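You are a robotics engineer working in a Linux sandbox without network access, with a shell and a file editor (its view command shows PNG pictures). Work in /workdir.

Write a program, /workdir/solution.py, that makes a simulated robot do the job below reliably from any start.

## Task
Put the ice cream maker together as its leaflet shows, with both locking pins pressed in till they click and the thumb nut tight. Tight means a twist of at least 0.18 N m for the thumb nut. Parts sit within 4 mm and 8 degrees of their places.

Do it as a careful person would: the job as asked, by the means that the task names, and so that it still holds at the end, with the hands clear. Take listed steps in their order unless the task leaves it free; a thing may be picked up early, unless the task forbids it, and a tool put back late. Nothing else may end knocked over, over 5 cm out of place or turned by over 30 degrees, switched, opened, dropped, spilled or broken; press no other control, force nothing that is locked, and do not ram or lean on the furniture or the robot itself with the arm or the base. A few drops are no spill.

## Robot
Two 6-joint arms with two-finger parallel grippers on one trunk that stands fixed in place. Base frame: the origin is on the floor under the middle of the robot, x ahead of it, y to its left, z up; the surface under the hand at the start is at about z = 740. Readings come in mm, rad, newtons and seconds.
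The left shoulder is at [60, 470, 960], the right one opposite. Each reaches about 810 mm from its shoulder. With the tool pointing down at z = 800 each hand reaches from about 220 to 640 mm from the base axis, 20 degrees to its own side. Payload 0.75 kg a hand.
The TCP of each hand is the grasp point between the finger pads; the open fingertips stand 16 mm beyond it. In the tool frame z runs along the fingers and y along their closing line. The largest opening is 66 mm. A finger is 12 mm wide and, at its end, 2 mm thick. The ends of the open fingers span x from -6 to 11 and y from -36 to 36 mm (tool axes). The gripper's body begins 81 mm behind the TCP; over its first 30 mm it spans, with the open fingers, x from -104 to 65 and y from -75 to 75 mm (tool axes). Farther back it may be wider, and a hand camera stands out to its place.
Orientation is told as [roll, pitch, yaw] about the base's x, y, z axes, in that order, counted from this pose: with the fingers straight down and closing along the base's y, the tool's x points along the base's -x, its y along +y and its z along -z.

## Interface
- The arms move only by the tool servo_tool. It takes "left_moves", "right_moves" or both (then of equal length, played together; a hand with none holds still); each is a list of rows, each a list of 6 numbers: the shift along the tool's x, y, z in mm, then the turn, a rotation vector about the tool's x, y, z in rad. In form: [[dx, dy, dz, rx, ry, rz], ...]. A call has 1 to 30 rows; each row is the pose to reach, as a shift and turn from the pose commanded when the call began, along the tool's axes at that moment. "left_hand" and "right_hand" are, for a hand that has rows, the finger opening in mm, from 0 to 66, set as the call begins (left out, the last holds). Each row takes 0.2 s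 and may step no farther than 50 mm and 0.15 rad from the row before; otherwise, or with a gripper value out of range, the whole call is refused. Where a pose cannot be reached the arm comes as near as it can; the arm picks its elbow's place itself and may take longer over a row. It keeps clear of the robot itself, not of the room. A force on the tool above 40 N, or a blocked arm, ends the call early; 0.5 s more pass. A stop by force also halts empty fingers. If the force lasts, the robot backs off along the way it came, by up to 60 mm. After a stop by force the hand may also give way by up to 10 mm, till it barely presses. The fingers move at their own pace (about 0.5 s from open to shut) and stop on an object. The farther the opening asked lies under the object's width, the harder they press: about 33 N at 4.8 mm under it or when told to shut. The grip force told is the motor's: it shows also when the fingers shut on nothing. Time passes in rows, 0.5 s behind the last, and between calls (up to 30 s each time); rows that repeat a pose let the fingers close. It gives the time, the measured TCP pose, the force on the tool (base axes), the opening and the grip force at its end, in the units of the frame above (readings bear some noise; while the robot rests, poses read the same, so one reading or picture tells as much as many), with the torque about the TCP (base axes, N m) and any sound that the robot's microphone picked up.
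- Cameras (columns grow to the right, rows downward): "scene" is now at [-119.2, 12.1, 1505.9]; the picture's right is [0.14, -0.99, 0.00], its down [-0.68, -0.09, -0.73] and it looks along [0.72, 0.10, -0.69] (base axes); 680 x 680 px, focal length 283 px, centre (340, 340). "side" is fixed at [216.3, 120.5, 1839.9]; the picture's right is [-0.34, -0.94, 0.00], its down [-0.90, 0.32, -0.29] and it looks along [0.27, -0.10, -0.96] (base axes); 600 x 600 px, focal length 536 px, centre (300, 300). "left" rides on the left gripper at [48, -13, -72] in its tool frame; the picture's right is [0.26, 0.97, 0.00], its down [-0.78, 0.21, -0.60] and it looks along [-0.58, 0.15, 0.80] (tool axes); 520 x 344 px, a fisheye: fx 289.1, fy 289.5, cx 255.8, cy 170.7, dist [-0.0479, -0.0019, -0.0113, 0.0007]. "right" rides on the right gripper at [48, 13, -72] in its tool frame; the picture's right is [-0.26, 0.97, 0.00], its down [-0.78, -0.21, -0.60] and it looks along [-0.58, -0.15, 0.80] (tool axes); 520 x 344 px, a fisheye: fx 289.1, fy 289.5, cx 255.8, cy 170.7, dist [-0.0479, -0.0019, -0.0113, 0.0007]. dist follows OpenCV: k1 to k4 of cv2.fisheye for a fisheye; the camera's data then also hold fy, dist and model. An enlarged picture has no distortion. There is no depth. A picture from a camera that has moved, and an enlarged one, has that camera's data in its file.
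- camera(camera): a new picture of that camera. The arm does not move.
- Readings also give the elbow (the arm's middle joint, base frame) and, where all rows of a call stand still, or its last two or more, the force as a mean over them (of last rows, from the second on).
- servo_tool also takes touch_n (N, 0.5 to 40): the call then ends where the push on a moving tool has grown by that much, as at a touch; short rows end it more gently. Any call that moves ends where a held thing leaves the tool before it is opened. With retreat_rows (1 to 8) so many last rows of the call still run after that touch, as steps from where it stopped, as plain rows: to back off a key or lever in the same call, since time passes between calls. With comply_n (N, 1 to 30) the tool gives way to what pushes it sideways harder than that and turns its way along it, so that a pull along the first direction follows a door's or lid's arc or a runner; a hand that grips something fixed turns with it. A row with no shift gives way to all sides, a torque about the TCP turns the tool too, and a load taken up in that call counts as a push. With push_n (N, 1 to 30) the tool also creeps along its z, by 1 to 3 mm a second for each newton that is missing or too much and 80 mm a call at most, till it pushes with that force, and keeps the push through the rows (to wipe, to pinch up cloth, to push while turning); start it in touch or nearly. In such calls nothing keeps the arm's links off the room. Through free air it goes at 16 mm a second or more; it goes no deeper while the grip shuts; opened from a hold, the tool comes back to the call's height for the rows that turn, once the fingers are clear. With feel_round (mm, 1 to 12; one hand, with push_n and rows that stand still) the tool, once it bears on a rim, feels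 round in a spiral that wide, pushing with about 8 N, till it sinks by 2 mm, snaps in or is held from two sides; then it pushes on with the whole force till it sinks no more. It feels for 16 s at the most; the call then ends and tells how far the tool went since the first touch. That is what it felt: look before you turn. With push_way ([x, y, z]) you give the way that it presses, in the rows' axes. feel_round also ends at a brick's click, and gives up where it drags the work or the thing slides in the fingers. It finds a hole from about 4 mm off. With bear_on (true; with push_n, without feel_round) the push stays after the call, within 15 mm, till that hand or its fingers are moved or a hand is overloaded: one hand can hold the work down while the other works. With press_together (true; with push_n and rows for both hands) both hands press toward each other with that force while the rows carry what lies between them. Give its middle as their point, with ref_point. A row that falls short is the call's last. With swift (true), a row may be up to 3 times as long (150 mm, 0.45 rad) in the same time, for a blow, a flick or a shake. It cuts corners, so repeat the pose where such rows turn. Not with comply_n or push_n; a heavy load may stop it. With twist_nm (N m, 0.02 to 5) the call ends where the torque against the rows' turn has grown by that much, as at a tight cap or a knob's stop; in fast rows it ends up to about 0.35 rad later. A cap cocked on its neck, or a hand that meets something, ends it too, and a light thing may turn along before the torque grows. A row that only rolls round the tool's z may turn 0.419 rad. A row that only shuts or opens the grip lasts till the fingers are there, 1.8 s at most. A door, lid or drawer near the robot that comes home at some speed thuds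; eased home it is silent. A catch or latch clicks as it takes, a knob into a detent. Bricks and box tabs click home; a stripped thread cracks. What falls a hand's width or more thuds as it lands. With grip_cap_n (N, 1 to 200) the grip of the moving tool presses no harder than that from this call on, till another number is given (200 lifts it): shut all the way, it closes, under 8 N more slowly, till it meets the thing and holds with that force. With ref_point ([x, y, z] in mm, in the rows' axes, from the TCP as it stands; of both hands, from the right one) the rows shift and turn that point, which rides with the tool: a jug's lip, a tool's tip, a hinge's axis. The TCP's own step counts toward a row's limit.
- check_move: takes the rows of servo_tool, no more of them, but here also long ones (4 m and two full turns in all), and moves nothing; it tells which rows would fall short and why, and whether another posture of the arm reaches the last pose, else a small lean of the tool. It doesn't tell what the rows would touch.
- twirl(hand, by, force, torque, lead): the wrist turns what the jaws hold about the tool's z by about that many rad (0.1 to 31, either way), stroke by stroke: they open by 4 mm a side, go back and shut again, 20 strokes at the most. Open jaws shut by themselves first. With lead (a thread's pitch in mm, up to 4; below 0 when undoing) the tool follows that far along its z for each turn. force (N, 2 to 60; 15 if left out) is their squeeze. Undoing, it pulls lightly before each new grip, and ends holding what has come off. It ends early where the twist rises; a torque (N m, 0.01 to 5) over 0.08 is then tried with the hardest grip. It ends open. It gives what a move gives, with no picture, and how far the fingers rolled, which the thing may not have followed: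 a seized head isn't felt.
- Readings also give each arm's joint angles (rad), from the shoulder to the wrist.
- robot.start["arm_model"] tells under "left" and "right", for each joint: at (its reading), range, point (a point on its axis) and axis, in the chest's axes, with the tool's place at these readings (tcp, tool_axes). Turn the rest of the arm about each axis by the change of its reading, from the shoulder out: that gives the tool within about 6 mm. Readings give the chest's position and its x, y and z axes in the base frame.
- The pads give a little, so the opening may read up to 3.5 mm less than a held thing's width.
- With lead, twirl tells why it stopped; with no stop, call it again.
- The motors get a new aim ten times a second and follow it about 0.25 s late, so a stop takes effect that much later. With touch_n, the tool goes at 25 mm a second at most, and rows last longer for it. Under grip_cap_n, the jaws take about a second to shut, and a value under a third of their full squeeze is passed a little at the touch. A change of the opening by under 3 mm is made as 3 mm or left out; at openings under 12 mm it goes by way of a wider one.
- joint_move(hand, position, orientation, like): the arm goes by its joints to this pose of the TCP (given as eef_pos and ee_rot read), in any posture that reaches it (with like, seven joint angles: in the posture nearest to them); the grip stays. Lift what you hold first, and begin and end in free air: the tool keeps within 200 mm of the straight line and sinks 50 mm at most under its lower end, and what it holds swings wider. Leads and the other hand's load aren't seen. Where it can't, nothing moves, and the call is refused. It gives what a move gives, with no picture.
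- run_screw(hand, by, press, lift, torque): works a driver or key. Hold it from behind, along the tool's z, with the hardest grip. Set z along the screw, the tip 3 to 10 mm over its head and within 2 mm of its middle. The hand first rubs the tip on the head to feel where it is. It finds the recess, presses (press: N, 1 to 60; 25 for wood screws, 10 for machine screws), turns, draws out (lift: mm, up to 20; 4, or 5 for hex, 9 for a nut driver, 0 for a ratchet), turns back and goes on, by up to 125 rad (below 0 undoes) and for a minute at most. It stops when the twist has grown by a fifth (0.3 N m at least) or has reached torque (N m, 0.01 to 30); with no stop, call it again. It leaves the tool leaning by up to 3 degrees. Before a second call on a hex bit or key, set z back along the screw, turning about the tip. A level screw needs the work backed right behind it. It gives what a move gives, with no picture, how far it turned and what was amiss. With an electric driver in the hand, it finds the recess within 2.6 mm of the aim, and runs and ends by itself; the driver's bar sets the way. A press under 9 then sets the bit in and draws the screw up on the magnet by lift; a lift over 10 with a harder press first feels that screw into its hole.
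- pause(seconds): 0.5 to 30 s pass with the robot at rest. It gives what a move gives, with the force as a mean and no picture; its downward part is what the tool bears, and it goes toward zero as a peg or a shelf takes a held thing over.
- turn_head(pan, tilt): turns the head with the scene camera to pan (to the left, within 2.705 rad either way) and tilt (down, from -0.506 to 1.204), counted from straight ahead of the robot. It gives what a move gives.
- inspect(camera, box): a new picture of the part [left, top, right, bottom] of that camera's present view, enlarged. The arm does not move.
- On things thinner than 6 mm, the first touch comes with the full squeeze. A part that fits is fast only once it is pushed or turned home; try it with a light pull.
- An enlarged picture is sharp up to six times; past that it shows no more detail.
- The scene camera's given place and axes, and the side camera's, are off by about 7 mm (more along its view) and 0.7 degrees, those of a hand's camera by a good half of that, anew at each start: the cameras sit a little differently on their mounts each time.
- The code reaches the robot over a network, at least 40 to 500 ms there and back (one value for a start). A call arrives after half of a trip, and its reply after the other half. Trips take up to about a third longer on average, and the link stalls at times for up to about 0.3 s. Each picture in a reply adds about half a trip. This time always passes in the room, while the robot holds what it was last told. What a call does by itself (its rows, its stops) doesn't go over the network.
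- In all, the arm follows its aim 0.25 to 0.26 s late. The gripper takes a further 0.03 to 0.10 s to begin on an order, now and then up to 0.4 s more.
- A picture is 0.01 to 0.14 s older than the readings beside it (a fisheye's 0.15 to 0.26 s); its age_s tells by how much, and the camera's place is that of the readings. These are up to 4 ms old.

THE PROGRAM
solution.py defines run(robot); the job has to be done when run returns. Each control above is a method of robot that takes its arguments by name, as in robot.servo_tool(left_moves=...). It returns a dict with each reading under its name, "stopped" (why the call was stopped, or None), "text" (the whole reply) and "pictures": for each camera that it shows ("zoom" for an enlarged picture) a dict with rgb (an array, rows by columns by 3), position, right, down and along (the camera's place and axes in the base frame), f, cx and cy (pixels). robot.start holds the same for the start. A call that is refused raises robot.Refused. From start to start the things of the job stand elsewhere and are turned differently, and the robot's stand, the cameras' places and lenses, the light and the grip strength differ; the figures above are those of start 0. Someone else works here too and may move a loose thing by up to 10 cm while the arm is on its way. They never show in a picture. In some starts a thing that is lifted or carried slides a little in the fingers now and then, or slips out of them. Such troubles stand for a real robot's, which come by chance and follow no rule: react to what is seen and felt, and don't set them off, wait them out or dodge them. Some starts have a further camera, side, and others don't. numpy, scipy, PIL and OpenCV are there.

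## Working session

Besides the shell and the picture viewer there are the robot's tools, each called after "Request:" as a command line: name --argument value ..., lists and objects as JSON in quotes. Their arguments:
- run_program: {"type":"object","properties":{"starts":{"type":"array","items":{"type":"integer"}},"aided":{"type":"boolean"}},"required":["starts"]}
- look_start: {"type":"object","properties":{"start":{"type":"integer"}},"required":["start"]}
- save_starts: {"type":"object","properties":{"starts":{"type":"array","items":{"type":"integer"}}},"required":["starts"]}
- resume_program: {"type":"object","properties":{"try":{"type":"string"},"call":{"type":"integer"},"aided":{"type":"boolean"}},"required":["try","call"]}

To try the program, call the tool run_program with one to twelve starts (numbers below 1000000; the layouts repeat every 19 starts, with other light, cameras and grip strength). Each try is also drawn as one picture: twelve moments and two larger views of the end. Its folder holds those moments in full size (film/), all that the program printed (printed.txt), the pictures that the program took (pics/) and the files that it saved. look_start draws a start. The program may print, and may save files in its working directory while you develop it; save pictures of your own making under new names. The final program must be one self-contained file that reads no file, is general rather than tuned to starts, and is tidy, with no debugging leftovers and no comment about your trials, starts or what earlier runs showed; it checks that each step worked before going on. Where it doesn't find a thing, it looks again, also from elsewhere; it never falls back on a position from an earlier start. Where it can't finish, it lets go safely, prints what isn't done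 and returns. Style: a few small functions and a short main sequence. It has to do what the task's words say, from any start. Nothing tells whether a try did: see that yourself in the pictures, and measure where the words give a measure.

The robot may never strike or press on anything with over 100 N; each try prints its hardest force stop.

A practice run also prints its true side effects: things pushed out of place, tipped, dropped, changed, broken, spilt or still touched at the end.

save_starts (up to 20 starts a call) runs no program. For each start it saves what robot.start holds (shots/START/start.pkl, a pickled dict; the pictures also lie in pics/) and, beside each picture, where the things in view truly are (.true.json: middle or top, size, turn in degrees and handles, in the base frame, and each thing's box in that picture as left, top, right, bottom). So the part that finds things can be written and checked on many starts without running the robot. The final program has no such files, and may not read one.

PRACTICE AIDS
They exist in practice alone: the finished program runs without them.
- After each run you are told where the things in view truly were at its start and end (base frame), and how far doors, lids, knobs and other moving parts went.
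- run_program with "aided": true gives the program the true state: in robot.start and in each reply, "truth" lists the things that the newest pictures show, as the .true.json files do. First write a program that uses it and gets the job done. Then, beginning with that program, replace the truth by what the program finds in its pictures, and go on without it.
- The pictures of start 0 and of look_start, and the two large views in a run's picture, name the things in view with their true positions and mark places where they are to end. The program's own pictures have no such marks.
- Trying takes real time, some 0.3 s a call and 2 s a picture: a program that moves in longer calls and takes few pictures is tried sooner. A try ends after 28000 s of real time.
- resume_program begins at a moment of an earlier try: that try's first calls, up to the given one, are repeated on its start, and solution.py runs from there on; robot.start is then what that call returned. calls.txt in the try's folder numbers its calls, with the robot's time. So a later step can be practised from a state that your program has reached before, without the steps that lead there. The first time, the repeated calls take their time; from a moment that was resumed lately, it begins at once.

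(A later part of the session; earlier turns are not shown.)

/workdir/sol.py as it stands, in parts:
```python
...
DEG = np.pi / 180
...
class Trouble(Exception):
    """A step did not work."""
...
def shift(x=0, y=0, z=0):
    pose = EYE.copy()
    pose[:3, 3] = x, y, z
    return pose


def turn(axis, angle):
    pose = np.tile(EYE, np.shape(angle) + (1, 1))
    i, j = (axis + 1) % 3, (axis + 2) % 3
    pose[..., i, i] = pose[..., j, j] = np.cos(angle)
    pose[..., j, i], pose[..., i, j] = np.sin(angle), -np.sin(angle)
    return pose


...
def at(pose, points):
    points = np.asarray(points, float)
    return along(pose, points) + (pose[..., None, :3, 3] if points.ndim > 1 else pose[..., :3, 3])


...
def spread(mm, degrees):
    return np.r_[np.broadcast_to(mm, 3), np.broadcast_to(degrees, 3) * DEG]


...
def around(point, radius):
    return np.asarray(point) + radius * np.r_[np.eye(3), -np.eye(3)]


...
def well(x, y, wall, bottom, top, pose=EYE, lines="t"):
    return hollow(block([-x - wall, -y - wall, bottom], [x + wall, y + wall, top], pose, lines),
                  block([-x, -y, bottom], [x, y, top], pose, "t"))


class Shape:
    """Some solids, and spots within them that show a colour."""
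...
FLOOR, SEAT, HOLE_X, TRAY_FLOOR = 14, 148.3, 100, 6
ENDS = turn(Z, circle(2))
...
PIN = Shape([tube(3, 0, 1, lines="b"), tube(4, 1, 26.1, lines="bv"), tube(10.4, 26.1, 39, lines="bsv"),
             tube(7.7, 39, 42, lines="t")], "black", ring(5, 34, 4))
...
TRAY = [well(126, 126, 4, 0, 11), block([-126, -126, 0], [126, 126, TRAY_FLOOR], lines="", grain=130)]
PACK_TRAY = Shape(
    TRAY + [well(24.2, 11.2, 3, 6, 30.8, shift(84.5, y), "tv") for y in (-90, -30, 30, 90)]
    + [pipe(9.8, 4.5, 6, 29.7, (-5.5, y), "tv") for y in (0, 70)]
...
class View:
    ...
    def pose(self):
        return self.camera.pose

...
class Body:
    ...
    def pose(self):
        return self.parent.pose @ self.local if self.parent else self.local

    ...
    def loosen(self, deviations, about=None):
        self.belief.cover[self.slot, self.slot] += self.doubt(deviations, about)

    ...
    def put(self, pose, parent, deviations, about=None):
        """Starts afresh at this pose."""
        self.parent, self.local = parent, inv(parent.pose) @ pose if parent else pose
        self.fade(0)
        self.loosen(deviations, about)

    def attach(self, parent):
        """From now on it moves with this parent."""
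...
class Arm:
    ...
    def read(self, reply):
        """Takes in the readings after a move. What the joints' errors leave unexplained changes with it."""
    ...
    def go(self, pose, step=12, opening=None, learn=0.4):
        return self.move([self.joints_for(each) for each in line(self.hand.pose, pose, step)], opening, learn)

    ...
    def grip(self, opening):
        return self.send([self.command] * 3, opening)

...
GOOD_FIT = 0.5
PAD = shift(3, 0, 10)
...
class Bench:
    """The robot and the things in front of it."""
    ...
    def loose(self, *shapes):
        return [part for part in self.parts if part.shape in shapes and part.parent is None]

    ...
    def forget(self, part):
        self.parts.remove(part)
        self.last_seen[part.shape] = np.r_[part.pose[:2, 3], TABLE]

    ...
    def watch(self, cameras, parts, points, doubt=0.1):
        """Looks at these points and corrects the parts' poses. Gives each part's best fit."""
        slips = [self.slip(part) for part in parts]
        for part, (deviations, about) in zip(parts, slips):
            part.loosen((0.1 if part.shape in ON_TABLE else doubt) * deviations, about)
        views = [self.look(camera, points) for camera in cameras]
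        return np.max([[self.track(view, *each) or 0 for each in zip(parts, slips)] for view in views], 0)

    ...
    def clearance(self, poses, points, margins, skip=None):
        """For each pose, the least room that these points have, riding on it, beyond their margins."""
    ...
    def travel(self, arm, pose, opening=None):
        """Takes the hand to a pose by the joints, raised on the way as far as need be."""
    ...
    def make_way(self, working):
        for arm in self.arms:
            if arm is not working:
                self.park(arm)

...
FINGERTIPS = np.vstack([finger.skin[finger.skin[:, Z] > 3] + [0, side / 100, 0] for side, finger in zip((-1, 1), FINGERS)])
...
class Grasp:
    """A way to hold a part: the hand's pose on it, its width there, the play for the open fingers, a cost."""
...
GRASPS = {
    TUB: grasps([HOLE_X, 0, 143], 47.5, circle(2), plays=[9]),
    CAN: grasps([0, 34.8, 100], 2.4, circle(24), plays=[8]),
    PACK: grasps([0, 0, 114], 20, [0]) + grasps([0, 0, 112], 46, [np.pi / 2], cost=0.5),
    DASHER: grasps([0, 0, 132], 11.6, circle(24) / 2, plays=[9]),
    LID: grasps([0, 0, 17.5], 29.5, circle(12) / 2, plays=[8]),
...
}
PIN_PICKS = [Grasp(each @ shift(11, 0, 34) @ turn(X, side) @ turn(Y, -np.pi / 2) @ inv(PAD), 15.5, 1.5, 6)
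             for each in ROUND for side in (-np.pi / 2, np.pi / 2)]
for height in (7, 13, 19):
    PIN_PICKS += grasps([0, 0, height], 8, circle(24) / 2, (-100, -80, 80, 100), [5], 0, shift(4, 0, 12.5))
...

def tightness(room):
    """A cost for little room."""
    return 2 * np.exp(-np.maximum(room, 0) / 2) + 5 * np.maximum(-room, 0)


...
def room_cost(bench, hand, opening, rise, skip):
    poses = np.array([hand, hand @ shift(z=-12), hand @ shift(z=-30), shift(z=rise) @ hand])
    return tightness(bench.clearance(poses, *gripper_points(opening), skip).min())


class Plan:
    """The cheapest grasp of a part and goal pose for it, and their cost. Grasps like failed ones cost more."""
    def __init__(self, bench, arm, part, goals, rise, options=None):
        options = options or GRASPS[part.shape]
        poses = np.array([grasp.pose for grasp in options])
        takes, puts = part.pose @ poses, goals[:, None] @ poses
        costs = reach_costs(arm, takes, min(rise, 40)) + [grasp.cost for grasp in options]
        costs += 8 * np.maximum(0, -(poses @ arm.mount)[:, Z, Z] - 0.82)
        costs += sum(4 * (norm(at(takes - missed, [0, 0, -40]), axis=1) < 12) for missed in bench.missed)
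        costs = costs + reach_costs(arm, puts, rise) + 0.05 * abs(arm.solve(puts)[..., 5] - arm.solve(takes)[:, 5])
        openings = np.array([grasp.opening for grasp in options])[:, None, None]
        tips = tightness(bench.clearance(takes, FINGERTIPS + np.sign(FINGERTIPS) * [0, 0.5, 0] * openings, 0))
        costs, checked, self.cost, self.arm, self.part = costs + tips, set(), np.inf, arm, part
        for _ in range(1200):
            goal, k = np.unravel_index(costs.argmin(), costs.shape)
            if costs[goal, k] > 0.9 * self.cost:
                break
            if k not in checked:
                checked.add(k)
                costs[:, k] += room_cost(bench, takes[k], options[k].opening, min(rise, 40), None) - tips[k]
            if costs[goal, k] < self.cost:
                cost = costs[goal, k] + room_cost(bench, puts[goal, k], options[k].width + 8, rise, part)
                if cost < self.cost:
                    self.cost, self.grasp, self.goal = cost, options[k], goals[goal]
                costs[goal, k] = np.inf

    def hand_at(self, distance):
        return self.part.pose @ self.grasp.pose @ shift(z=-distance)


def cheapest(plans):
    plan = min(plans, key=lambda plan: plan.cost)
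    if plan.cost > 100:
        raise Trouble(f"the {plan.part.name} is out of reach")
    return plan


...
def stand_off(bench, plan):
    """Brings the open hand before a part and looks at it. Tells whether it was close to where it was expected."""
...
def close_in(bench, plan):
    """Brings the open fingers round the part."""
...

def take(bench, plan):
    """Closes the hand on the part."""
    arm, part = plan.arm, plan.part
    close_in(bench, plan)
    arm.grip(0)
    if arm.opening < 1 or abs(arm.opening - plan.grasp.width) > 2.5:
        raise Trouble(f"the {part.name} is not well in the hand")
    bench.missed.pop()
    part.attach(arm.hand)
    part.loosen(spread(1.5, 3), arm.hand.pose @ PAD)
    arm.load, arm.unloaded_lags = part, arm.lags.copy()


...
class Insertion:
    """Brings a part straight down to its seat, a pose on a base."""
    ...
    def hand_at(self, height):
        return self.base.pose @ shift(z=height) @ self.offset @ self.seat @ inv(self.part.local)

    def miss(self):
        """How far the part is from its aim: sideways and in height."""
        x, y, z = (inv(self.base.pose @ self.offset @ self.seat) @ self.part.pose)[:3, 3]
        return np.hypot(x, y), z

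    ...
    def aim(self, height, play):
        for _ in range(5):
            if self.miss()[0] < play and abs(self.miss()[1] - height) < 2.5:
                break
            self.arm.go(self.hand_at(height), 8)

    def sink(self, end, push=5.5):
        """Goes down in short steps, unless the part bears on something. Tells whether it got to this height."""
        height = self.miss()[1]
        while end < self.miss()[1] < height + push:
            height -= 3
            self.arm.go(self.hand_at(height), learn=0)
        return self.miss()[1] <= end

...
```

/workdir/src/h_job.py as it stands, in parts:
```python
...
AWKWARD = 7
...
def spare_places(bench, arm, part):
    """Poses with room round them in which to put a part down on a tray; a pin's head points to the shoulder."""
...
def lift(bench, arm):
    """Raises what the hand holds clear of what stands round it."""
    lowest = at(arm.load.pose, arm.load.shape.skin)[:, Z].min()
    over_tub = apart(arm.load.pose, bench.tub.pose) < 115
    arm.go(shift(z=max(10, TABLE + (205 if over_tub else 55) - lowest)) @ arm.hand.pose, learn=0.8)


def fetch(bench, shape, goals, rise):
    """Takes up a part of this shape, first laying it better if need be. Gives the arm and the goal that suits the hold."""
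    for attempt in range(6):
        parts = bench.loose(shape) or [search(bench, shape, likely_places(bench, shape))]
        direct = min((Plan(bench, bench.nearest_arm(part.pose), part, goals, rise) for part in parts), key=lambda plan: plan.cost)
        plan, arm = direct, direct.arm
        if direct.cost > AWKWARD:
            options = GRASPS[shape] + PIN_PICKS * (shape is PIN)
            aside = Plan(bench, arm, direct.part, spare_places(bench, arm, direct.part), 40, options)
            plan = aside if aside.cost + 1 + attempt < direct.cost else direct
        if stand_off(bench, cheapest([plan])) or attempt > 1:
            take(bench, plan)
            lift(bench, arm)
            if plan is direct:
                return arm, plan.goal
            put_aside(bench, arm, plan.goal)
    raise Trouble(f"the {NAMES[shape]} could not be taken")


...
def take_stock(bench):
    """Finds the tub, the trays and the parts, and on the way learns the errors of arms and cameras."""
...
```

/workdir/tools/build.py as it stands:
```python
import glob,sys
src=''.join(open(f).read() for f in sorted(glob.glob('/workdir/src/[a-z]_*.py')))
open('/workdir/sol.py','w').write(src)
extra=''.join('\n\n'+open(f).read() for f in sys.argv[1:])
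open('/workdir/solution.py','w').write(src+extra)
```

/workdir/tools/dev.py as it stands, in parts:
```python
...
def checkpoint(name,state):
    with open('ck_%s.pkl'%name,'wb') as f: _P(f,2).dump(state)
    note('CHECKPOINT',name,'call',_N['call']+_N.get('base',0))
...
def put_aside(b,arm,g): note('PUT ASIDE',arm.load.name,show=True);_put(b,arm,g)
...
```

View /tmp/a.png

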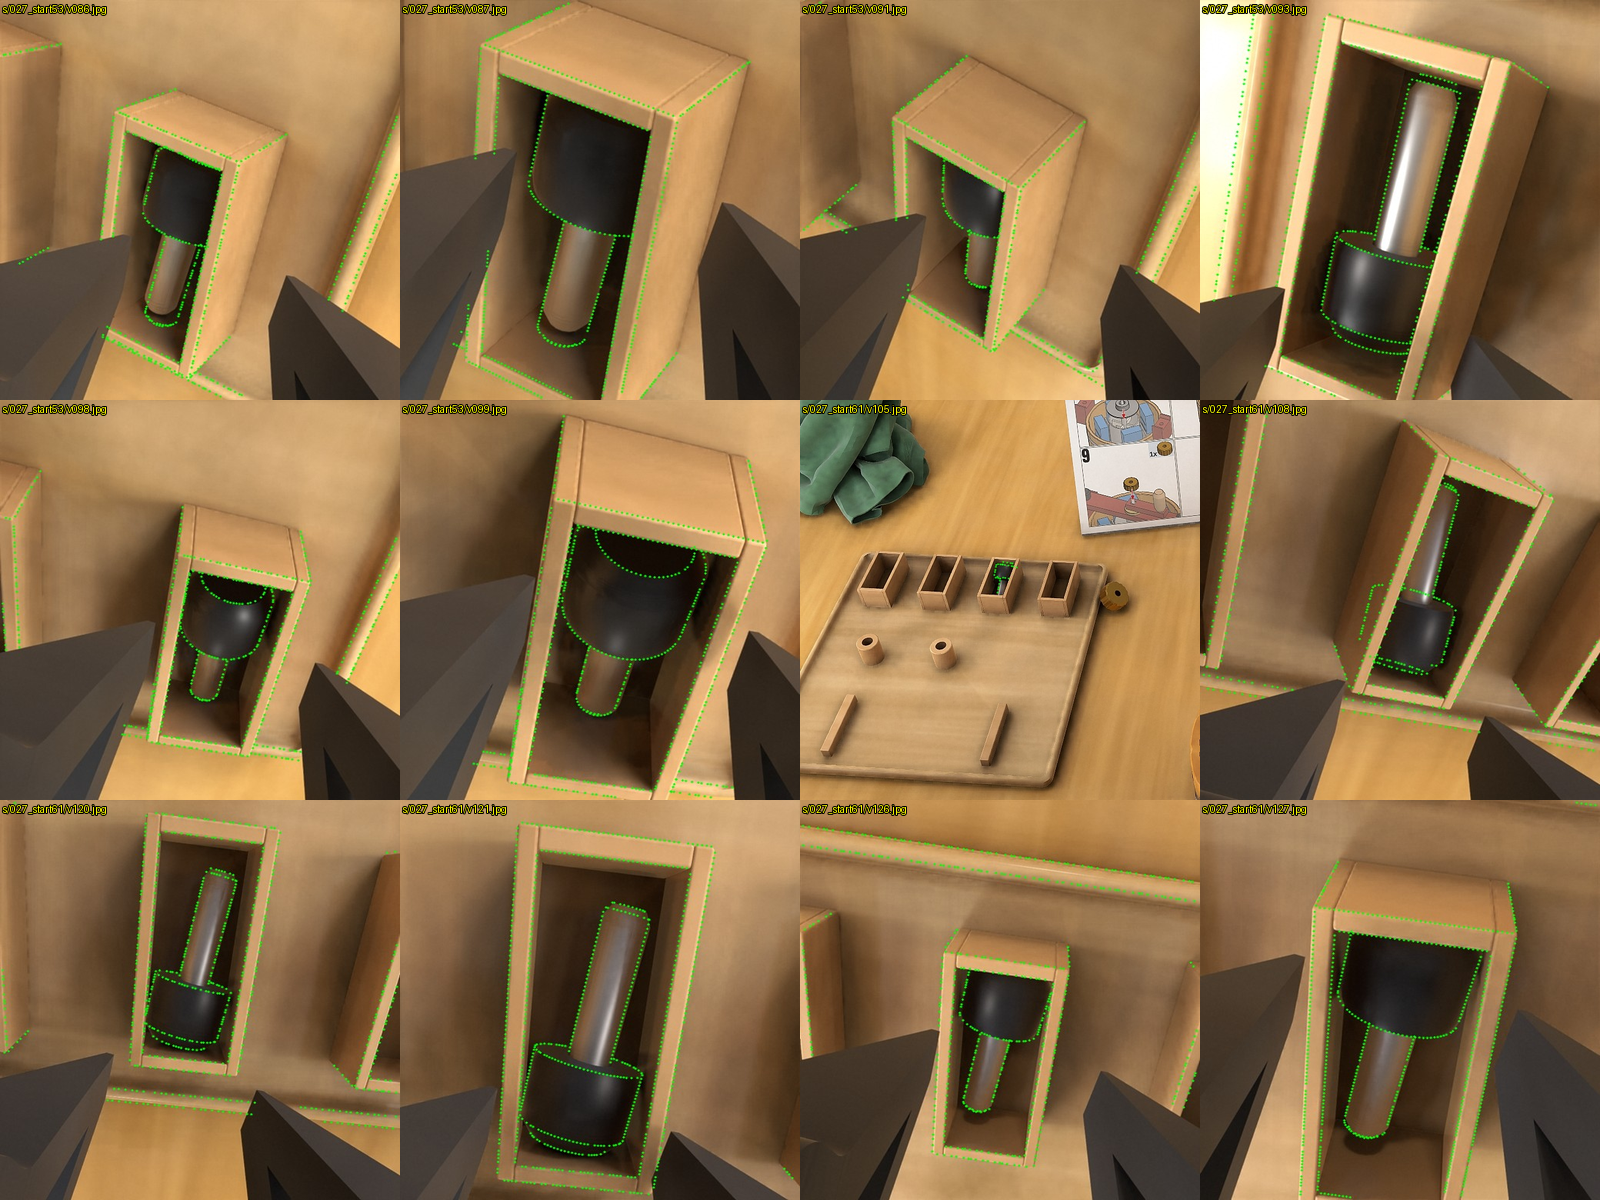

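```bash
cd /workdir && python3 - <<'E'
def sub(f,a,b,n=1):
    s=open('src/'+f).read();assert s.count(a)>=1,(f,a);open('src/'+f,'w').write(s.replace(a,b,n))
sub('b_shapes.py','''PACK_TRAY = Shape(
    TRAY + [well(24.2, 11.2, 3, 6, 30.8, shift(84.5, y), "tv") for y in (-90, -30, 30, 90)]''','''RACKS = np.array([shift(84.5, y, TRAY_FLOOR) for y in (-90, -30, 30, 90)])
PACK_TRAY = Shape(
    TRAY + [well(24.2, 11.2, 3, 0, 24.8, rack, "tv") for rack in RACKS]''')
sub('g_steps.py','''PIN_PICKS = [Grasp(each @ shift(11, 0, 34) @ turn(X, side) @ turn(Y, -np.pi / 2) @ inv(PAD), 15.5, 1.5, 6)
             for each in ROUND for side in (-np.pi / 2, np.pi / 2)]
''','''BY_FACES = shift(11, 0, 34) @ turn(X, np.pi / 2) @ turn(Y, -np.pi / 2) @ ENDS @ inv(PAD)
RACK_PICKS = [Grasp(turn(Z, lean * DEG) @ pose, 15.5, 3.2, lean ** 2 / 50) for lean in range(-10, 11, 5) for pose in BY_FACES]
PIN_PICKS = [Grasp(each @ pose, 15.5, 1.5, 6) for each in ROUND for pose in BY_FACES]
''')
sub('g_steps.py','''        openings = np.array([grasp.opening for grasp in options])[:, None, None]
        tips = tightness(bench.clearance(takes, FINGERTIPS + np.sign(FINGERTIPS) * [0, 0.5, 0] * openings, 0))
''','''        opened, shut = fingertips(np.array([[grasp.opening, grasp.width] for grasp in options]).T)
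        tips = tightness(np.minimum(bench.clearance(takes, opened, 0), bench.clearance(takes, shut, 0, part)))
''')
sub('g_steps.py','''                costs[:, k] += room_cost(bench, takes[k], options[k].opening, min(rise, 40), None) - tips[k]''','''                costs[:, k] += max(0, room_cost(bench, takes[k], options[k].opening, min(rise, 40), None) - tips[k])''')
sub('g_steps.py','''def tightness(room):''','''def fingertips(openings):
    return FINGERTIPS + np.sign(FINGERTIPS) * [0, 0.5, 0] * openings[..., None, None]


def tightness(room):''')
sub('g_steps.py','''def take(bench, plan):
    """Closes the hand on the part."""
    arm, part = plan.arm, plan.part
    close_in(bench, plan)
    arm.grip(0)
    if arm.opening < 1 or abs(arm.opening - plan.grasp.width) > 2.5:
        raise Trouble(f"the {part.name} is not well in the hand")
    bench.missed.pop()
    part.attach(arm.hand)
    part.loosen(spread(1.5, 3), arm.hand.pose @ PAD)
    arm.load, arm.unloaded_lags = part, arm.lags.copy()
''','''def clasp(plan):
    """Closes the hand on the part."""
    arm, part = plan.arm, plan.part
    arm.grip(0)
    if arm.opening < 1 or abs(arm.opening - plan.grasp.width) > 2.5:
        raise Trouble(f"the {part.name} is not well in the hand")
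    part.attach(arm.hand)
    part.loosen(spread(1.5, 3), arm.hand.pose @ PAD)
    arm.load, arm.unloaded_lags = part, arm.lags.copy()


def take(bench, plan):
    close_in(bench, plan)
    clasp(plan)
    bench.missed.pop()
''')
sub('h_job.py','''def fetch(bench, shape, goals, rise):''','''def bed_of(bench, pin):
    """If a pin lies in a rack, its pose there with its point down in the far corner; else None."""
    beds = bench.loose(PACK_TRAY)[0].pose @ RACKS[:, None] @ ENDS @ shift(23.3, 0, 3.9) @ turn(Y, -77 * DEG)
    for bed in beds.reshape(-1, 4, 4):
        if norm(at(bed - pin.pose, [0, 0, 34])) < 15 and bed[:3, Z] @ pin.pose[:3, Z] > 0.7:
            return bed


def fish_out(bench, arm, pin):
    """Takes a pin from a rack by the faces of its head, after a fingertip has raked it off the rack's end."""
    tray, bed = bench.loose(PACK_TRAY)[0], bed_of(bench, pin)
    bench.forget(pin)
    pin.put(bed, None, np.zeros(6))
    plan = cheapest([Plan(bench, arm, pin, spare_places(bench, arm, pin), 40, RACK_PICKS)])
    bench.make_way(arm)
    bench.travel(arm, shift(z=50) @ plan.hand_at(0), plan.grasp.opening)
    pin.put(arm.hand.pose @ inv(plan.grasp.pose), arm.hand, np.zeros(6))
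    job = Insertion(bench, arm, pin, tray, bed)
    for rake in (6, 0):
        arm.go(job.hand_at(20), learn=rake / 15)
        if bench.watch([arm.camera], [tray], around(at(tray.pose @ job.seat, PIN.middle), 45))[0] < GOOD_FIT:
            raise Trouble("the tray is not where it was")
        job.aim(10, 0.7)
        job.sink(-4, 4)
        arm.go(shift(*-rake * bed[:3, Z]) @ job.hand_at(job.miss()[1] - 2), 3, learn=0)
    clasp(plan)
    bench.parts.append(pin)
    return plan


def fetch(bench, shape, goals, rise):''')
sub('h_job.py','''        plan, arm = direct, direct.arm
        if direct.cost > AWKWARD:
            options = GRASPS[shape] + PIN_PICKS * (shape is PIN)
            aside = Plan(bench, arm, direct.part, spare_places(bench, arm, direct.part), 40, options)
            plan = aside if aside.cost + 1 + attempt < direct.cost else direct
        if stand_off(bench, cheapest([plan])) or attempt > 1:
            take(bench, plan)
            lift(bench, arm)
            if plan is direct:
                return arm, plan.goal
            put_aside(bench, arm, plan.goal)
''','''        plan, arm, part = direct, direct.arm, direct.part
        if shape is PIN and bed_of(bench, part) is not None:
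            plan = fish_out(bench, arm, part)
        else:
            if direct.cost > AWKWARD:
                aside = Plan(bench, arm, part, spare_places(bench, arm, part), 40, GRASPS[shape] + PIN_PICKS * (shape is PIN))
                plan = aside if aside.cost + 1 + attempt < direct.cost else direct
            if not stand_off(bench, cheapest([plan])) and attempt < 2:
                continue
            take(bench, plan)
        lift(bench, arm)
        if plan is direct:
            return arm, plan.goal
        put_aside(bench, arm, plan.goal)
''')
E
cat > e4.py <<'E'
@guarded
def run(robot):
    b=Bench(robot);take_stock(b);checkpoint('stock',b)
E
python3 tools/build.py tools/dev.py e4.py && python3 - <<'E'
import sys;sys.path[:0]=['/workdir']
from sol import *
np.set_printoptions(precision=2,suppress=True)
for side in (-np.pi/2,np.pi/2): print(shift(11, 0, 34) @ turn(X, side) @ turn(Y, -np.pi / 2) @ inv(PAD))
print(BY_FACES)
bed=shift(23.3, 0, 3.9) @ turn(Y, -77 * DEG)
for g in RACK_PICKS[4:6]:
    print(at(bed@g.pose,[[3,-g.opening/2,16],[3,g.opening/2,16],[3,0,-30]]))
E
```

```text
[[ 0.  0. -1. 21.]
 [ 1.  0.  0. -3.]
 [ 0. -1.  0. 34.]
 [ 0.  0.  0.  1.]]
[[ 0.  0. -1. 21.]
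 [-1.  0. -0.  3.]
 [ 0.  1.  0. 34.]
 [ 0.  0.  0.  1.]]
[[[ 0.  0. -1. 21.]
  [-1.  0. -0.  3.]
  [ 0.  1.  0. 34.]
  [ 0.  0.  0.  1.]]

 [[-0. -0. -1. 21.]
  [ 1.  0. -0. -3.]
  [ 0. -1.  0. 34.]
  [ 0.  0.  0.  1.]]]
[[  1.97  -0.    13.96]
 [-19.37   0.    18.88]
 [  1.64   0.    61.24]]
[[-19.37  -0.    18.88]
 [  1.97   0.    13.96]
 [  1.64   0.    61.24]]
```

Request:
run_program --starts '[114,115,116,117,118,119,120,121,122,123,124,125]'

```text
start 114: the program ran to its end; ended at 98 s after 25 calls; force stops 0; side effects: none; picture: runs/028_start114/film.png
truly, at the start (base frame, mm): ice cream tub middle [461.0, 93.0, 818.0], turned -11.0 degrees; ice pack middle [542.0, 445.0, 808.0], turned 0.0 degrees; ice pack middle [629.0, 429.0, 802.0], turned -45.0 degrees; ice pack middle [541.0, 325.0, 808.0], turned 0.0 degrees; ice pack middle [541.0, 265.0, 808.0], turned 0.0 degrees; cream can middle [413.0, -277.0, 803.0], turned 59.0 degrees; dasher middle [560.0, -255.0, 831.0], turned -89.0 degrees; cream can lid middle [492.0, -122.0, 757.0], turned 22.0 degrees; cross bar middle [345.0, 423.0, 764.0], turned 114.0 degrees; hand crank middle [496.0, -248.0, 775.0], turned -96.0 degrees; locking pin middle [466.0, 381.0, 757.0], turned 26.0 degrees; locking pin middle [494.0, 451.0, 756.0], turned 90.0 degrees; thumb nut middle [451.0, 286.0, 754.0], turned 180.0 degrees; ice pack tray middle [457.0, 356.0, 755.0], turned -90.0 degrees; cream can tray middle [494.0, -196.0, 753.0], turned -89.0 degrees
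truly, at the end (base frame, mm): ice cream tub middle [461.0, 93.0, 818.0], turned -11.0 degrees; ice pack middle [542.0, 445.0, 808.0], turned 0.0 degrees; ice pack middle [629.0, 429.0, 802.0], turned -45.0 degrees; ice pack middle [541.0, 325.0, 808.0], turned 0.0 degrees; ice pack middle [541.0, 265.0, 808.0], turned 0.0 degrees; cream can middle [413.0, -277.0, 803.0], turned 59.0 degrees; dasher middle [560.0, -255.0, 831.0], turned -89.0 degrees; cream can lid middle [492.0, -122.0, 757.0], turned 22.0 degrees; cross bar middle [345.0, 423.0, 764.0], turned 114.0 degrees; hand crank middle [496.0, -248.0, 775.0], turned -96.0 degrees; locking pin middle [466.0, 381.0, 757.0], turned 26.0 degrees; locking pin middle [494.0, 451.0, 756.0], turned 90.0 degrees; thumb nut middle [451.0, 286.0, 754.0], turned 180.0 degrees; ice pack tray middle [457.0, 356.0, 755.0], turned -90.0 degrees
calls 25 pics 11 clock 97.90 real 273

start 115: the program ran to its end; ended at 107 s after 25 calls; force stops 0; side effects: none; picture: runs/028_start115/film.png
truly, at the start (base frame, mm): ice cream tub middle [488.0, 38.0, 818.0], turned -166.0 degrees; ice pack middle [592.0, 310.0, 802.0], turned -177.0 degrees; ice pack middle [505.0, 335.0, 808.0], turned 0.0 degrees; ice pack middle [505.0, 275.0, 808.0], turned 0.0 degrees; ice pack middle [505.0, 215.0, 808.0], turned 0.0 degrees; cream can middle [489.0, -190.0, 803.0], turned -94.0 degrees; dasher middle [481.0, -310.0, 831.0], turned -94.0 degrees; cream can lid middle [365.0, -176.0, 757.0], turned -94.0 degrees; cross bar middle [358.0, 399.0, 764.0], turned 59.0 degrees; hand crank middle [375.0, -307.0, 775.0], turned 32.0 degrees; locking pin middle [534.0, 375.0, 756.0], turned 47.0 degrees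; locking pin middle [620.0, 392.0, 748.0], turned 49.0 degrees; thumb nut middle [415.0, 235.0, 754.0], turned 180.0 degrees; ice pack tray middle [420.0, 305.0, 755.0], turned -90.0 degrees; cream can tray middle [420.0, -245.0, 753.0], turned -94.0 degrees
truly, at the end (base frame, mm): ice cream tub middle [488.0, 38.0, 818.0], turned -166.0 degrees; ice pack middle [592.0, 310.0, 802.0], turned -177.0 degrees; ice pack middle [505.0, 335.0, 808.0], turned 0.0 degrees; ice pack middle [505.0, 275.0, 808.0], turned 0.0 degrees; ice pack middle [505.0, 215.0, 808.0], turned 0.0 degrees; cream can middle [489.0, -190.0, 803.0], turned -94.0 degrees; dasher middle [481.0, -310.0, 831.0], turned -94.0 degrees; cream can lid middle [365.0, -176.0, 757.0], turned -94.0 degrees; cross bar middle [358.0, 399.0, 764.0], turned 59.0 degrees; hand crank middle [375.0, -307.0, 775.0], turned 32.0 degrees; locking pin middle [534.0, 375.0, 756.0], turned 47.0 degrees; locking pin middle [620.0, 392.0, 748.0], turned 49.0 degrees; thumb nut middle [415.0, 235.0, 754.0], turned 180.0 degrees; ice pack tray middle [420.0, 305.0, 755.0], turned -90.0 degrees
calls 25 pics 11 clock 107.00 real 267

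start 116: the program ran to its end; ended at 89 s after 25 calls; force stops 0; side effects: none; picture: runs/028_start116/film.png
truly, at the start (base frame, mm): ice cream tub middle [450.0, 27.0, 818.0], turned 95.0 degrees; ice pack middle [598.0, 310.0, 802.0], turned 116.0 degrees; ice pack middle [603.0, 387.0, 802.0], turned -43.0 degrees; ice pack middle [505.0, 275.0, 808.0], turned 0.0 degrees; ice pack middle [456.0, 228.0, 808.0], turned 65.0 degrees; cream can middle [485.0, -185.0, 803.0], turned -90.0 degrees; dasher middle [485.0, -305.0, 831.0], turned -90.0 degrees; cream can lid middle [360.0, -180.0, 757.0], turned -90.0 degrees; cross bar middle [335.0, 305.0, 765.0], turned -90.0 degrees; hand crank middle [388.0, -280.0, 775.0], turned -149.0 degrees; locking pin middle [401.0, 316.0, 756.0], turned 115.0 degrees; locking pin middle [268.0, 299.0, 748.0], turned -158.0 degrees; thumb nut middle [396.0, 252.0, 754.0], turned 171.0 degrees; cream can tray middle [420.0, -245.0, 753.0], turned -90.0 degrees; ice pack tray middle [420.0, 305.0, 755.0], turned -90.0 degrees
truly, at the end (base frame, mm): ice cream tub middle [450.0, 27.0, 818.0], turned 95.0 degrees; ice pack middle [598.0, 310.0, 802.0], turned 116.0 degrees; ice pack middle [603.0, 387.0, 802.0], turned -43.0 degrees; ice pack middle [505.0, 275.0, 808.0], turned 0.0 degrees; ice pack middle [456.0, 228.0, 808.0], turned 65.0 degrees; cream can middle [485.0, -185.0, 803.0], turned -90.0 degrees; dasher middle [485.0, -305.0, 831.0], turned -90.0 degrees; cream can lid middle [360.0, -180.0, 757.0], turned -90.0 degrees; cross bar middle [335.0, 305.0, 765.0], turned -90.0 degrees; hand crank middle [388.0, -280.0, 775.0], turned -149.0 degrees; locking pin middle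 [401.0, 316.0, 756.0], turned 115.0 degrees; locking pin middle [268.0, 299.0, 748.0], turned -158.0 degrees; thumb nut middle [396.0, 252.0, 754.0], turned 171.0 degrees; ice pack tray middle [420.0, 305.0, 755.0], turned -90.0 degrees
calls 25 pics 11 clock 88.60 real 223

start 117: the program ran to its end; ended at 98 s after 25 calls; force stops 0; side effects: none; picture: runs/028_start117/film.png
truly, at the start (base frame, mm): ice cream tub middle [500.0, 34.0, 818.0], turned 11.0 degrees; ice pack middle [431.0, 318.0, 808.0], turned -105.0 degrees; ice pack middle [496.0, 390.0, 808.0], turned 99.0 degrees; ice pack middle [555.0, 275.0, 808.0], turned 0.0 degrees; ice pack middle [555.0, 215.0, 808.0], turned 0.0 degrees; cream can middle [482.0, -202.0, 803.0], turned 2.0 degrees; dasher middle [646.0, -259.0, 825.0], turned -128.0 degrees; cream can lid middle [385.0, -169.0, 757.0], turned -93.0 degrees; cross bar middle [333.0, 396.0, 760.0], turned -72.0 degrees; hand crank middle [402.0, -316.0, 775.0], turned 70.0 degrees; locking pin middle [475.0, 322.0, 757.0], turned -123.0 degrees; locking pin middle [609.0, 367.0, 753.0], turned -14.0 degrees; thumb nut middle [438.0, 262.0, 754.0], turned 91.0 degrees; cream can tray middle [441.0, -237.0, 753.0], turned -93.0 degrees; ice pack tray middle [470.0, 305.0, 755.0], turned -90.0 degrees
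truly, at the end (base frame, mm): ice cream tub middle [500.0, 34.0, 818.0], turned 11.0 degrees; ice pack middle [431.0, 318.0, 808.0], turned -105.0 degrees; ice pack middle [496.0, 390.0, 808.0], turned 99.0 degrees; ice pack middle [555.0, 275.0, 808.0], turned 0.0 degrees; ice pack middle [555.0, 215.0, 808.0], turned 0.0 degrees; cream can middle [482.0, -202.0, 803.0], turned 2.0 degrees; dasher middle [646.0, -259.0, 825.0], turned -128.0 degrees; cream can lid middle [385.0, -169.0, 757.0], turned -93.0 degrees; cross bar middle [333.0, 396.0, 760.0], turned -72.0 degrees; hand crank middle [402.0, -316.0, 775.0], turned 70.0 degrees; locking pin middle [475.0, 322.0, 757.0], turned -123.0 degrees; locking pin middle [609.0, 367.0, 753.0], turned -14.0 degrees; thumb nut middle [438.0, 262.0, 754.0], turned 91.0 degrees
calls 25 pics 11 clock 97.60 real 281

start 118: the program ran to its end; ended at 91 s after 25 calls; force stops 0; side effects: none; picture: runs/028_start118/film.png
truly, at the start (base frame, mm): ice cream tub middle [488.0, 56.0, 818.0], turned -174.0 degrees; ice pack middle [653.0, 375.0, 802.0], turned -146.0 degrees; ice pack middle [470.0, 464.0, 808.0], turned -167.0 degrees; ice pack middle [448.0, 310.0, 808.0], turned 25.0 degrees; ice pack middle [555.0, 265.0, 808.0], turned 0.0 degrees; cream can middle [488.0, -186.0, 803.0], turned 32.0 degrees; dasher middle [636.0, -277.0, 825.0], turned -104.0 degrees; cream can lid middle [363.0, -174.0, 757.0], turned -84.0 degrees; cross bar middle [385.0, 355.0, 765.0], turned -90.0 degrees; hand crank middle [412.0, -288.0, 775.0], turned 159.0 degrees; locking pin middle [559.0, 325.0, 767.0], turned -97.0 degrees; locking pin middle [503.0, 333.0, 756.0], turned 38.0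 degrees; thumb nut middle [553.0, 211.0, 751.0], turned -68.0 degrees; cream can tray middle [429.0, -232.0, 753.0], turned -84.0 degrees; ice pack tray middle [470.0, 355.0, 755.0], turned -90.0 degrees
truly, at the end (base frame, mm): ice cream tub middle [488.0, 56.0, 818.0], turned -174.0 degrees; ice pack middle [653.0, 375.0, 802.0], turned -146.0 degrees; ice pack middle [470.0, 464.0, 808.0], turned -167.0 degrees; ice pack middle [448.0, 310.0, 808.0], turned 25.0 degrees; ice pack middle [555.0, 265.0, 808.0], turned 0.0 degrees; cream can middle [488.0, -186.0, 803.0], turned 32.0 degrees; dasher middle [636.0, -277.0, 825.0], turned -104.0 degrees; cream can lid middle [363.0, -174.0, 757.0], turned -84.0 degrees; cross bar middle [385.0, 355.0, 765.0], turned -90.0 degrees; hand crank middle [412.0, -288.0, 775.0], turned 159.0 degrees; locking pin middle [559.0, 325.0, 767.0], turned -97.0 degrees; locking pin middle [503.0, 333.0, 756.0], turned 38.0 degrees; thumb nut middle [553.0, 211.0, 751.0], turned -68.0 degrees; ice pack tray middle [470.0, 355.0, 755.0], turned -90.0 degrees
calls 25 pics 11 clock 90.50 real 244

start 119: the program ran to its end; ended at 96 s after 25 calls; force stops 0; side effects: none; picture: runs/028_start119/film.png
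truly, at the start (base frame, mm): ice cream tub middle [509.0, 84.0, 818.0], turned -91.0 degrees; ice pack middle [505.0, 441.0, 808.0], turned -3.0 degrees; ice pack middle [593.0, 391.0, 802.0], turned 31.0 degrees; ice pack middle [498.0, 321.0, 808.0], turned -3.0 degrees; ice pack middle [495.0, 261.0, 808.0], turned -3.0 degrees; cream can middle [511.0, -144.0, 803.0], turned -94.0 degrees; dasher middle [503.0, -263.0, 831.0], turned -94.0 degrees; cream can lid middle [370.0, -130.0, 757.0], turned 137.0 degrees; cross bar middle [319.0, 397.0, 765.0], turned -109.0 degrees; hand crank middle [397.0, -261.0, 775.0], turned -15.0 degrees; locking pin middle [397.0, 398.0, 756.0], turned -144.0 degrees; locking pin middle [439.0, 386.0, 756.0], turned -71.0 degrees; thumb nut middle [325.0, 221.0, 751.0], turned -111.0 degrees; cream can tray middle [442.0, -199.0, 753.0], turned -94.0 degrees; ice pack tray middle [415.0, 356.0, 755.0], turned -93.0 degrees
truly, at the end (base frame, mm): ice cream tub middle [509.0, 84.0, 818.0], turned -91.0 degrees; ice pack middle [505.0, 441.0, 808.0], turned -3.0 degrees; ice pack middle [593.0, 391.0, 802.0], turned 31.0 degrees; ice pack middle [498.0, 321.0, 808.0], turned -3.0 degrees; ice pack middle [495.0, 261.0, 808.0], turned -3.0 degrees; cream can middle [511.0, -144.0, 803.0], turned -94.0 degrees; dasher middle [503.0, -263.0, 831.0], turned -94.0 degrees; cream can lid middle [370.0, -130.0, 757.0], turned 137.0 degrees; cross bar middle [319.0, 397.0, 765.0], turned -109.0 degrees; hand crank middle [397.0, -261.0, 775.0], turned -15.0 degrees; locking pin middle [397.0, 398.0, 756.0], turned -144.0 degrees; locking pin middle [439.0, 386.0, 756.0], turned -71.0 degrees; thumb nut middle [325.0, 221.0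, 751.0], turned -111.0 degrees; ice pack tray middle [415.0, 356.0, 755.0], turned -93.0 degrees
calls 25 pics 11 clock 96.40 real 265

start 120: the program ran to its end; ended at 99 s after 25 calls; force stops 0; side effects: none; picture: runs/028_start120/film.png
truly, at the start (base frame, mm): ice cream tub middle [518.0, 45.0, 818.0], turned -1.0 degrees; ice pack middle [652.0, 363.0, 802.0], turned -19.0 degrees; ice pack middle [642.0, 305.0, 802.0], turned 9.0 degrees; ice pack middle [555.0, 275.0, 808.0], turned 0.0 degrees; ice pack middle [555.0, 215.0, 808.0], turned 0.0 degrees; cream can middle [535.0, -185.0, 803.0], turned -90.0 degrees; dasher middle [648.0, -318.0, 825.0], turned -124.0 degrees; cream can lid middle [398.0, -161.0, 757.0], turned -25.0 degrees; cross bar middle [354.0, 398.0, 764.0], turned 73.0 degrees; hand crank middle [409.0, -334.0, 775.0], turned 47.0 degrees; locking pin middle [505.0, 321.0, 756.0], turned -46.0 degrees; locking pin middle [448.0, 402.0, 757.0], turned -1.0 degrees; thumb nut middle [493.0, 229.0, 754.0], turned 3.0 degrees; cream can tray middle [470.0, -245.0, 753.0], turned -90.0 degrees
truly, at the end (base frame, mm): ice cream tub middle [518.0, 45.0, 818.0], turned -1.0 degrees; ice pack middle [652.0, 363.0, 802.0], turned -19.0 degrees; ice pack middle [642.0, 305.0, 802.0], turned 9.0 degrees; ice pack middle [555.0, 275.0, 808.0], turned 0.0 degrees; ice pack middle [555.0, 215.0, 808.0], turned 0.0 degrees; cream can middle [535.0, -185.0, 803.0], turned -90.0 degrees; dasher middle [648.0, -318.0, 825.0], turned -124.0 degrees; cream can lid middle [398.0, -161.0, 757.0], turned -25.0 degrees; cross bar middle [354.0, 398.0, 764.0], turned 73.0 degrees; hand crank middle [409.0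, -334.0, 775.0], turned 47.0 degrees; locking pin middle [505.0, 321.0, 756.0], turned -46.0 degrees; locking pin middle [448.0, 402.0, 757.0], turned -1.0 degrees; thumb nut middle [493.0, 229.0, 754.0], turned 3.0 degrees
calls 25 pics 11 clock 98.70 real 261

start 121: the program ran to its end; ended at 83 s after 25 calls; force stops 0; side effects: none; picture: runs/028_start121/film.png
truly, at the start (base frame, mm): ice cream tub middle [453.0, 72.0, 818.0], turned -91.0 degrees; ice pack middle [393.0, 395.0, 808.0], turned -8.0 degrees; ice pack middle [573.0, 444.0, 802.0], turned 100.0 degrees; ice pack middle [505.0, 325.0, 808.0], turned 0.0 degrees; ice pack middle [505.0, 265.0, 808.0], turned 0.0 degrees; cream can middle [594.0, -164.0, 797.0], turned -16.0 degrees; dasher middle [471.0, -275.0, 831.0], turned -87.0 degrees; cream can lid middle [363.0, -128.0, 757.0], turned 5.0 degrees; cross bar middle [272.0, 340.0, 755.0], turned 90.0 degrees; hand crank middle [356.0, -278.0, 775.0], turned 50.0 degrees; locking pin middle [376.0, 344.0, 756.0], turned 36.0 degrees; locking pin middle [445.0, 409.0, 756.0], turned 93.0 degrees; thumb nut middle [424.0, 311.0, 754.0], turned 57.0 degrees; cream can tray middle [403.0, -219.0, 753.0], turned -87.0 degrees; ice pack tray middle [420.0, 355.0, 755.0], turned -90.0 degrees
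truly, at the end (base frame, mm): ice cream tub middle [453.0, 72.0, 818.0], turned -91.0 degrees; ice pack middle [393.0, 395.0, 808.0], turned -8.0 degrees; ice pack middle [573.0, 444.0, 802.0], turned 100.0 degrees; ice pack middle [505.0, 325.0, 808.0], turned 0.0 degrees; ice pack middle [505.0, 265.0, 808.0], turned 0.0 degrees; cream can middle [594.0, -164.0, 797.0], turned -16.0 degrees; dasher middle [471.0, -275.0, 831.0], turned -87.0 degrees; cream can lid middle [363.0, -128.0, 757.0], turned 5.0 degrees; cross bar middle [272.0, 340.0, 755.0], turned 90.0 degrees; hand crank middle [356.0, -278.0, 775.0], turned 50.0 degrees; locking pin middle [376.0, 344.0, 756.0], turned 36.0 degrees; locking pin middle [445.0, 409.0, 756.0], turned 93.0 degrees; thumb nut middle [424.0, 311.0, 754.0], turned 57.0 degrees; ice pack tray middle [420.0, 355.0, 755.0], turned -90.0 degrees
calls 25 pics 11 clock 82.60 real 230

start 122: the program ran to its end; ended at 89 s after 25 calls; force stops 0; side effects: none; picture: runs/028_start122/film.png
truly, at the start (base frame, mm): ice cream tub middle [416.0, -70.0, 818.0], turned -91.0 degrees; ice pack middle [592.0, 275.0, 802.0], turned 178.0 degrees; ice pack middle [417.0, 225.0, 808.0], turned 179.0 degrees; ice pack middle [505.0, 175.0, 808.0], turned 0.0 degrees; ice pack middle [407.0, 175.0, 808.0], turned -179.0 degrees; cream can middle [485.0, -285.0, 803.0], turned -90.0 degrees; dasher middle [597.0, -329.0, 825.0], turned 15.0 degrees; cream can lid middle [363.0, -267.0, 757.0], turned -38.0 degrees; cross bar middle [335.0, 205.0, 765.0], turned -90.0 degrees; hand crank middle [331.0, -411.0, 775.0], turned 87.0 degrees; locking pin middle [604.0, 202.0, 748.0], turned 135.0 degrees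; locking pin middle [415.0, 316.0, 756.0], turned 27.0 degrees; thumb nut middle [503.0, 346.0, 751.0], turned -13.0 degrees; ice pack tray middle [420.0, 205.0, 755.0], turned -90.0 degrees; cream can tray middle [420.0, -345.0, 753.0], turned -90.0 degrees
truly, at the end (base frame, mm): ice cream tub middle [416.0, -70.0, 818.0], turned -91.0 degrees; ice pack middle [592.0, 275.0, 802.0], turned 178.0 degrees; ice pack middle [417.0, 225.0, 808.0], turned 179.0 degrees; ice pack middle [505.0, 175.0, 808.0], turned 0.0 degrees; ice pack middle [407.0, 175.0, 808.0], turned -179.0 degrees; cream can middle [485.0, -285.0, 803.0], turned -90.0 degrees; dasher middle [597.0, -329.0, 825.0], turned 15.0 degrees; cream can lid middle [363.0, -267.0, 757.0], turned -38.0 degrees; cross bar middle [335.0, 205.0, 765.0], turned -90.0 degrees; hand crank middle [331.0, -411.0, 775.0], turned 87.0 degrees; locking pin middle [604.0, 202.0, 748.0], turned 135.0 degrees; locking pin middle [415.0, 316.0, 756.0], turned 27.0 degrees; thumb nut middle [503.0, 346.0, 751.0], turned -13.0 degrees; cream can tray middle [420.0, -345.0, 753.0], turned -90.0 degrees
calls 25 pics 11 clock 88.70 real 254

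start 123: the program ran to its end; ended at 99 s after 25 calls; force stops 0; side effects: none; picture: runs/028_start123/film.png
truly, at the start (base frame, mm): ice cream tub middle [424.0, -16.0, 818.0], turned -91.0 degrees; ice pack middle [386.0, 349.0, 808.0], turned -94.0 degrees; ice pack middle [605.0, 312.0, 802.0], turned -33.0 degrees; ice pack middle [505.0, 225.0, 808.0], turned 0.0 degrees; ice pack middle [440.0, 194.0, 808.0], turned 65.0 degrees; cream can middle [450.0, -286.0, 803.0], turned 174.0 degrees; dasher middle [452.0, -370.0, 831.0], turned -96.0 degrees; cream can lid middle [342.0, -232.0, 757.0], turned -96.0 degrees; cross bar middle [279.0, 313.0, 756.0], turned 90.0 degrees; hand crank middle [311.0, -309.0, 775.0], turned -33.0 degrees; locking pin middle [343.0, 291.0, 756.0], turned -149.0 degrees; locking pin middle [448.0, 271.0, 757.0], turned 119.0 degrees; thumb nut middle [391.0, 185.0, 754.0], turned 86.0 degrees; ice pack tray middle [420.0, 255.0, 755.0], turned -90.0 degrees; cream can tray middle [394.0, -303.0, 753.0], turned -96.0 degrees
truly, at the end (base frame, mm): ice cream tub middle [424.0, -16.0, 818.0], turned -91.0 degrees; ice pack middle [386.0, 349.0, 808.0], turned -94.0 degrees; ice pack middle [605.0, 312.0, 802.0], turned -33.0 degrees; ice pack middle [505.0, 225.0, 808.0], turned 0.0 degrees; ice pack middle [440.0, 194.0, 808.0], turned 65.0 degrees; cream can middle [450.0, -286.0, 803.0], turned 174.0 degrees; dasher middle [452.0, -370.0, 831.0], turned -96.0 degrees; cream can lid middle [342.0, -232.0, 757.0], turned -96.0 degrees; cross bar middle [279.0, 313.0, 756.0], turned 90.0 degrees; hand crank middle [311.0, -309.0, 775.0], turned -33.0 degrees; locking pin middle [343.0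, 291.0, 756.0], turned -149.0 degrees; locking pin middle [448.0, 271.0, 757.0], turned 119.0 degrees; thumb nut middle [391.0, 185.0, 754.0], turned 86.0 degrees; cream can tray middle [394.0, -303.0, 753.0], turned -96.0 degrees
calls 25 pics 11 clock 98.50 real 249

start 124: the program ran to its end; ended at 92 s after 25 calls; force stops 0; side effects: none; picture: runs/028_start124/film.png
truly, at the start (base frame, mm): ice cream tub middle [526.0, 28.0, 818.0], turned 84.0 degrees; ice pack middle [657.0, 342.0, 802.0], turned 166.0 degrees; ice pack middle [553.0, 332.0, 808.0], turned -5.0 degrees; ice pack middle [547.0, 272.0, 808.0], turned -5.0 degrees; ice pack middle [542.0, 213.0, 808.0], turned -5.0 degrees; cream can middle [505.0, -211.0, 803.0], turned -79.0 degrees; dasher middle [497.0, -306.0, 831.0], turned -86.0 degrees; cream can lid middle [363.0, -190.0, 757.0], turned -86.0 degrees; cross bar middle [377.0, 416.0, 763.0], turned -100.0 degrees; hand crank middle [409.0, -301.0, 775.0], turned -48.0 degrees; locking pin middle [512.0, 375.0, 756.0], turned 68.0 degrees; locking pin middle [438.0, 330.0, 756.0], turned 2.0 degrees; thumb nut middle [482.0, 261.0, 754.0], turned 147.0 degrees; cream can tray middle [428.0, -251.0, 753.0], turned -86.0 degrees; ice pack tray middle [466.0, 310.0, 755.0], turned -95.0 degrees
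truly, at the end (base frame, mm): ice cream tub middle [526.0, 28.0, 818.0], turned 84.0 degrees; ice pack middle [657.0, 342.0, 802.0], turned 166.0 degrees; ice pack middle [553.0, 332.0, 808.0], turned -5.0 degrees; ice pack middle [547.0, 272.0, 808.0], turned -5.0 degrees; ice pack middle [542.0, 213.0, 808.0], turned -5.0 degrees; cream can middle [505.0, -211.0, 803.0], turned -79.0 degrees; dasher middle [497.0, -306.0, 831.0], turned -86.0 degrees; cream can lid middle [363.0, -190.0, 757.0], turned -86.0 degrees; cross bar middle [377.0, 416.0, 763.0], turned -100.0 degrees; hand crank middle [409.0, -301.0, 775.0], turned -48.0 degrees; locking pin middle [512.0, 375.0, 756.0], turned 68.0 degrees; locking pin middle [438.0, 330.0, 756.0], turned 2.0 degrees; thumb nut middle [482.0, 261.0, 754.0], turned 147.0 degrees
calls 25 pics 11 clock 92.20 real 250

start 125: the program ran to its end; ended at 98 s after 26 calls; force stops 0; side effects: none; picture: runs/028_start125/film.png
truly, at the start (base frame, mm): ice cream tub middle [507.0, 81.0, 818.0], turned -93.0 degrees; ice pack middle [428.0, 456.0, 808.0], turned 94.0 degrees; ice pack middle [555.0, 385.0, 808.0], turned 0.0 degrees; ice pack middle [555.0, 325.0, 808.0], turned 0.0 degrees; ice pack middle [555.0, 265.0, 808.0], turned 0.0 degrees; cream can middle [493.0, -175.0, 803.0], turned -87.0 degrees; dasher middle [629.0, -149.0, 825.0], turned 39.0 degrees; cream can lid middle [368.0, -176.0, 757.0], turned -87.0 degrees; cross bar middle [385.0, 355.0, 765.0], turned -90.0 degrees; hand crank middle [418.0, -284.0, 775.0], turned 55.0 degrees; locking pin middle [607.0, 373.0, 754.0], turned 19.0 degrees; locking pin middle [606.0, 412.0, 754.0], turned 8.0 degrees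; thumb nut middle [477.0, 281.0, 754.0], turned 110.0 degrees; cream can tray middle [431.0, -238.0, 753.0], turned -87.0 degrees; ice pack tray middle [470.0, 355.0, 755.0], turned -90.0 degrees
truly, at the end (base frame, mm): ice cream tub middle [507.0, 81.0, 818.0], turned -93.0 degrees; ice pack middle [428.0, 456.0, 808.0], turned 94.0 degrees; ice pack middle [555.0, 385.0, 808.0], turned 0.0 degrees; ice pack middle [555.0, 325.0, 808.0], turned 0.0 degrees; ice pack middle [555.0, 265.0, 808.0], turned 0.0 degrees; cream can middle [493.0, -175.0, 803.0], turned -87.0 degrees; dasher middle [629.0, -149.0, 825.0], turned 39.0 degrees; cream can lid middle [368.0, -176.0, 757.0], turned -87.0 degrees; cross bar middle [385.0, 355.0, 765.0], turned -90.0 degrees; hand crank middle [418.0, -284.0, 775.0], turned 55.0 degrees; locking pin middle [607.0, 373.0, 754.0], turned 19.0 degrees; locking pin middle [606.0, 412.0, 754.0], turned 8.0 degrees; thumb nut middle [477.0, 281.0, 754.0], turned 110.0 degrees; ice pack tray middle [470.0, 355.0, 755.0], turned -90.0 degrees
calls 26 pics 11 clock 97.90 real 296
```

```bash
cd /workdir; ls -l --time-style=full-iso runs/028_*/rec.pkl | awk '{print $7,$9}'
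```

```text
22:45:49.553625682 runs/028_start114/rec.pkl
22:46:35.746699076 runs/028_start115/rec.pkl
22:45:52.914972701 runs/028_start116/rec.pkl
22:46:23.440364424 runs/028_start117/rec.pkl
22:46:11.253626597 runs/028_start118/rec.pkl
22:45:41.669373597 runs/028_start119/rec.pkl
22:46:02.713626237 runs/028_start120/rec.pkl
22:45:31.813624933 runs/028_start121/rec.pkl
22:45:30.649624884 runs/028_start122/rec.pkl
22:45:51.483336597 runs/028_start123/rec.pkl
22:46:17.932534594 runs/028_start124/rec.pkl
22:46:11.805626620 runs/028_start125/rec.pkl
```

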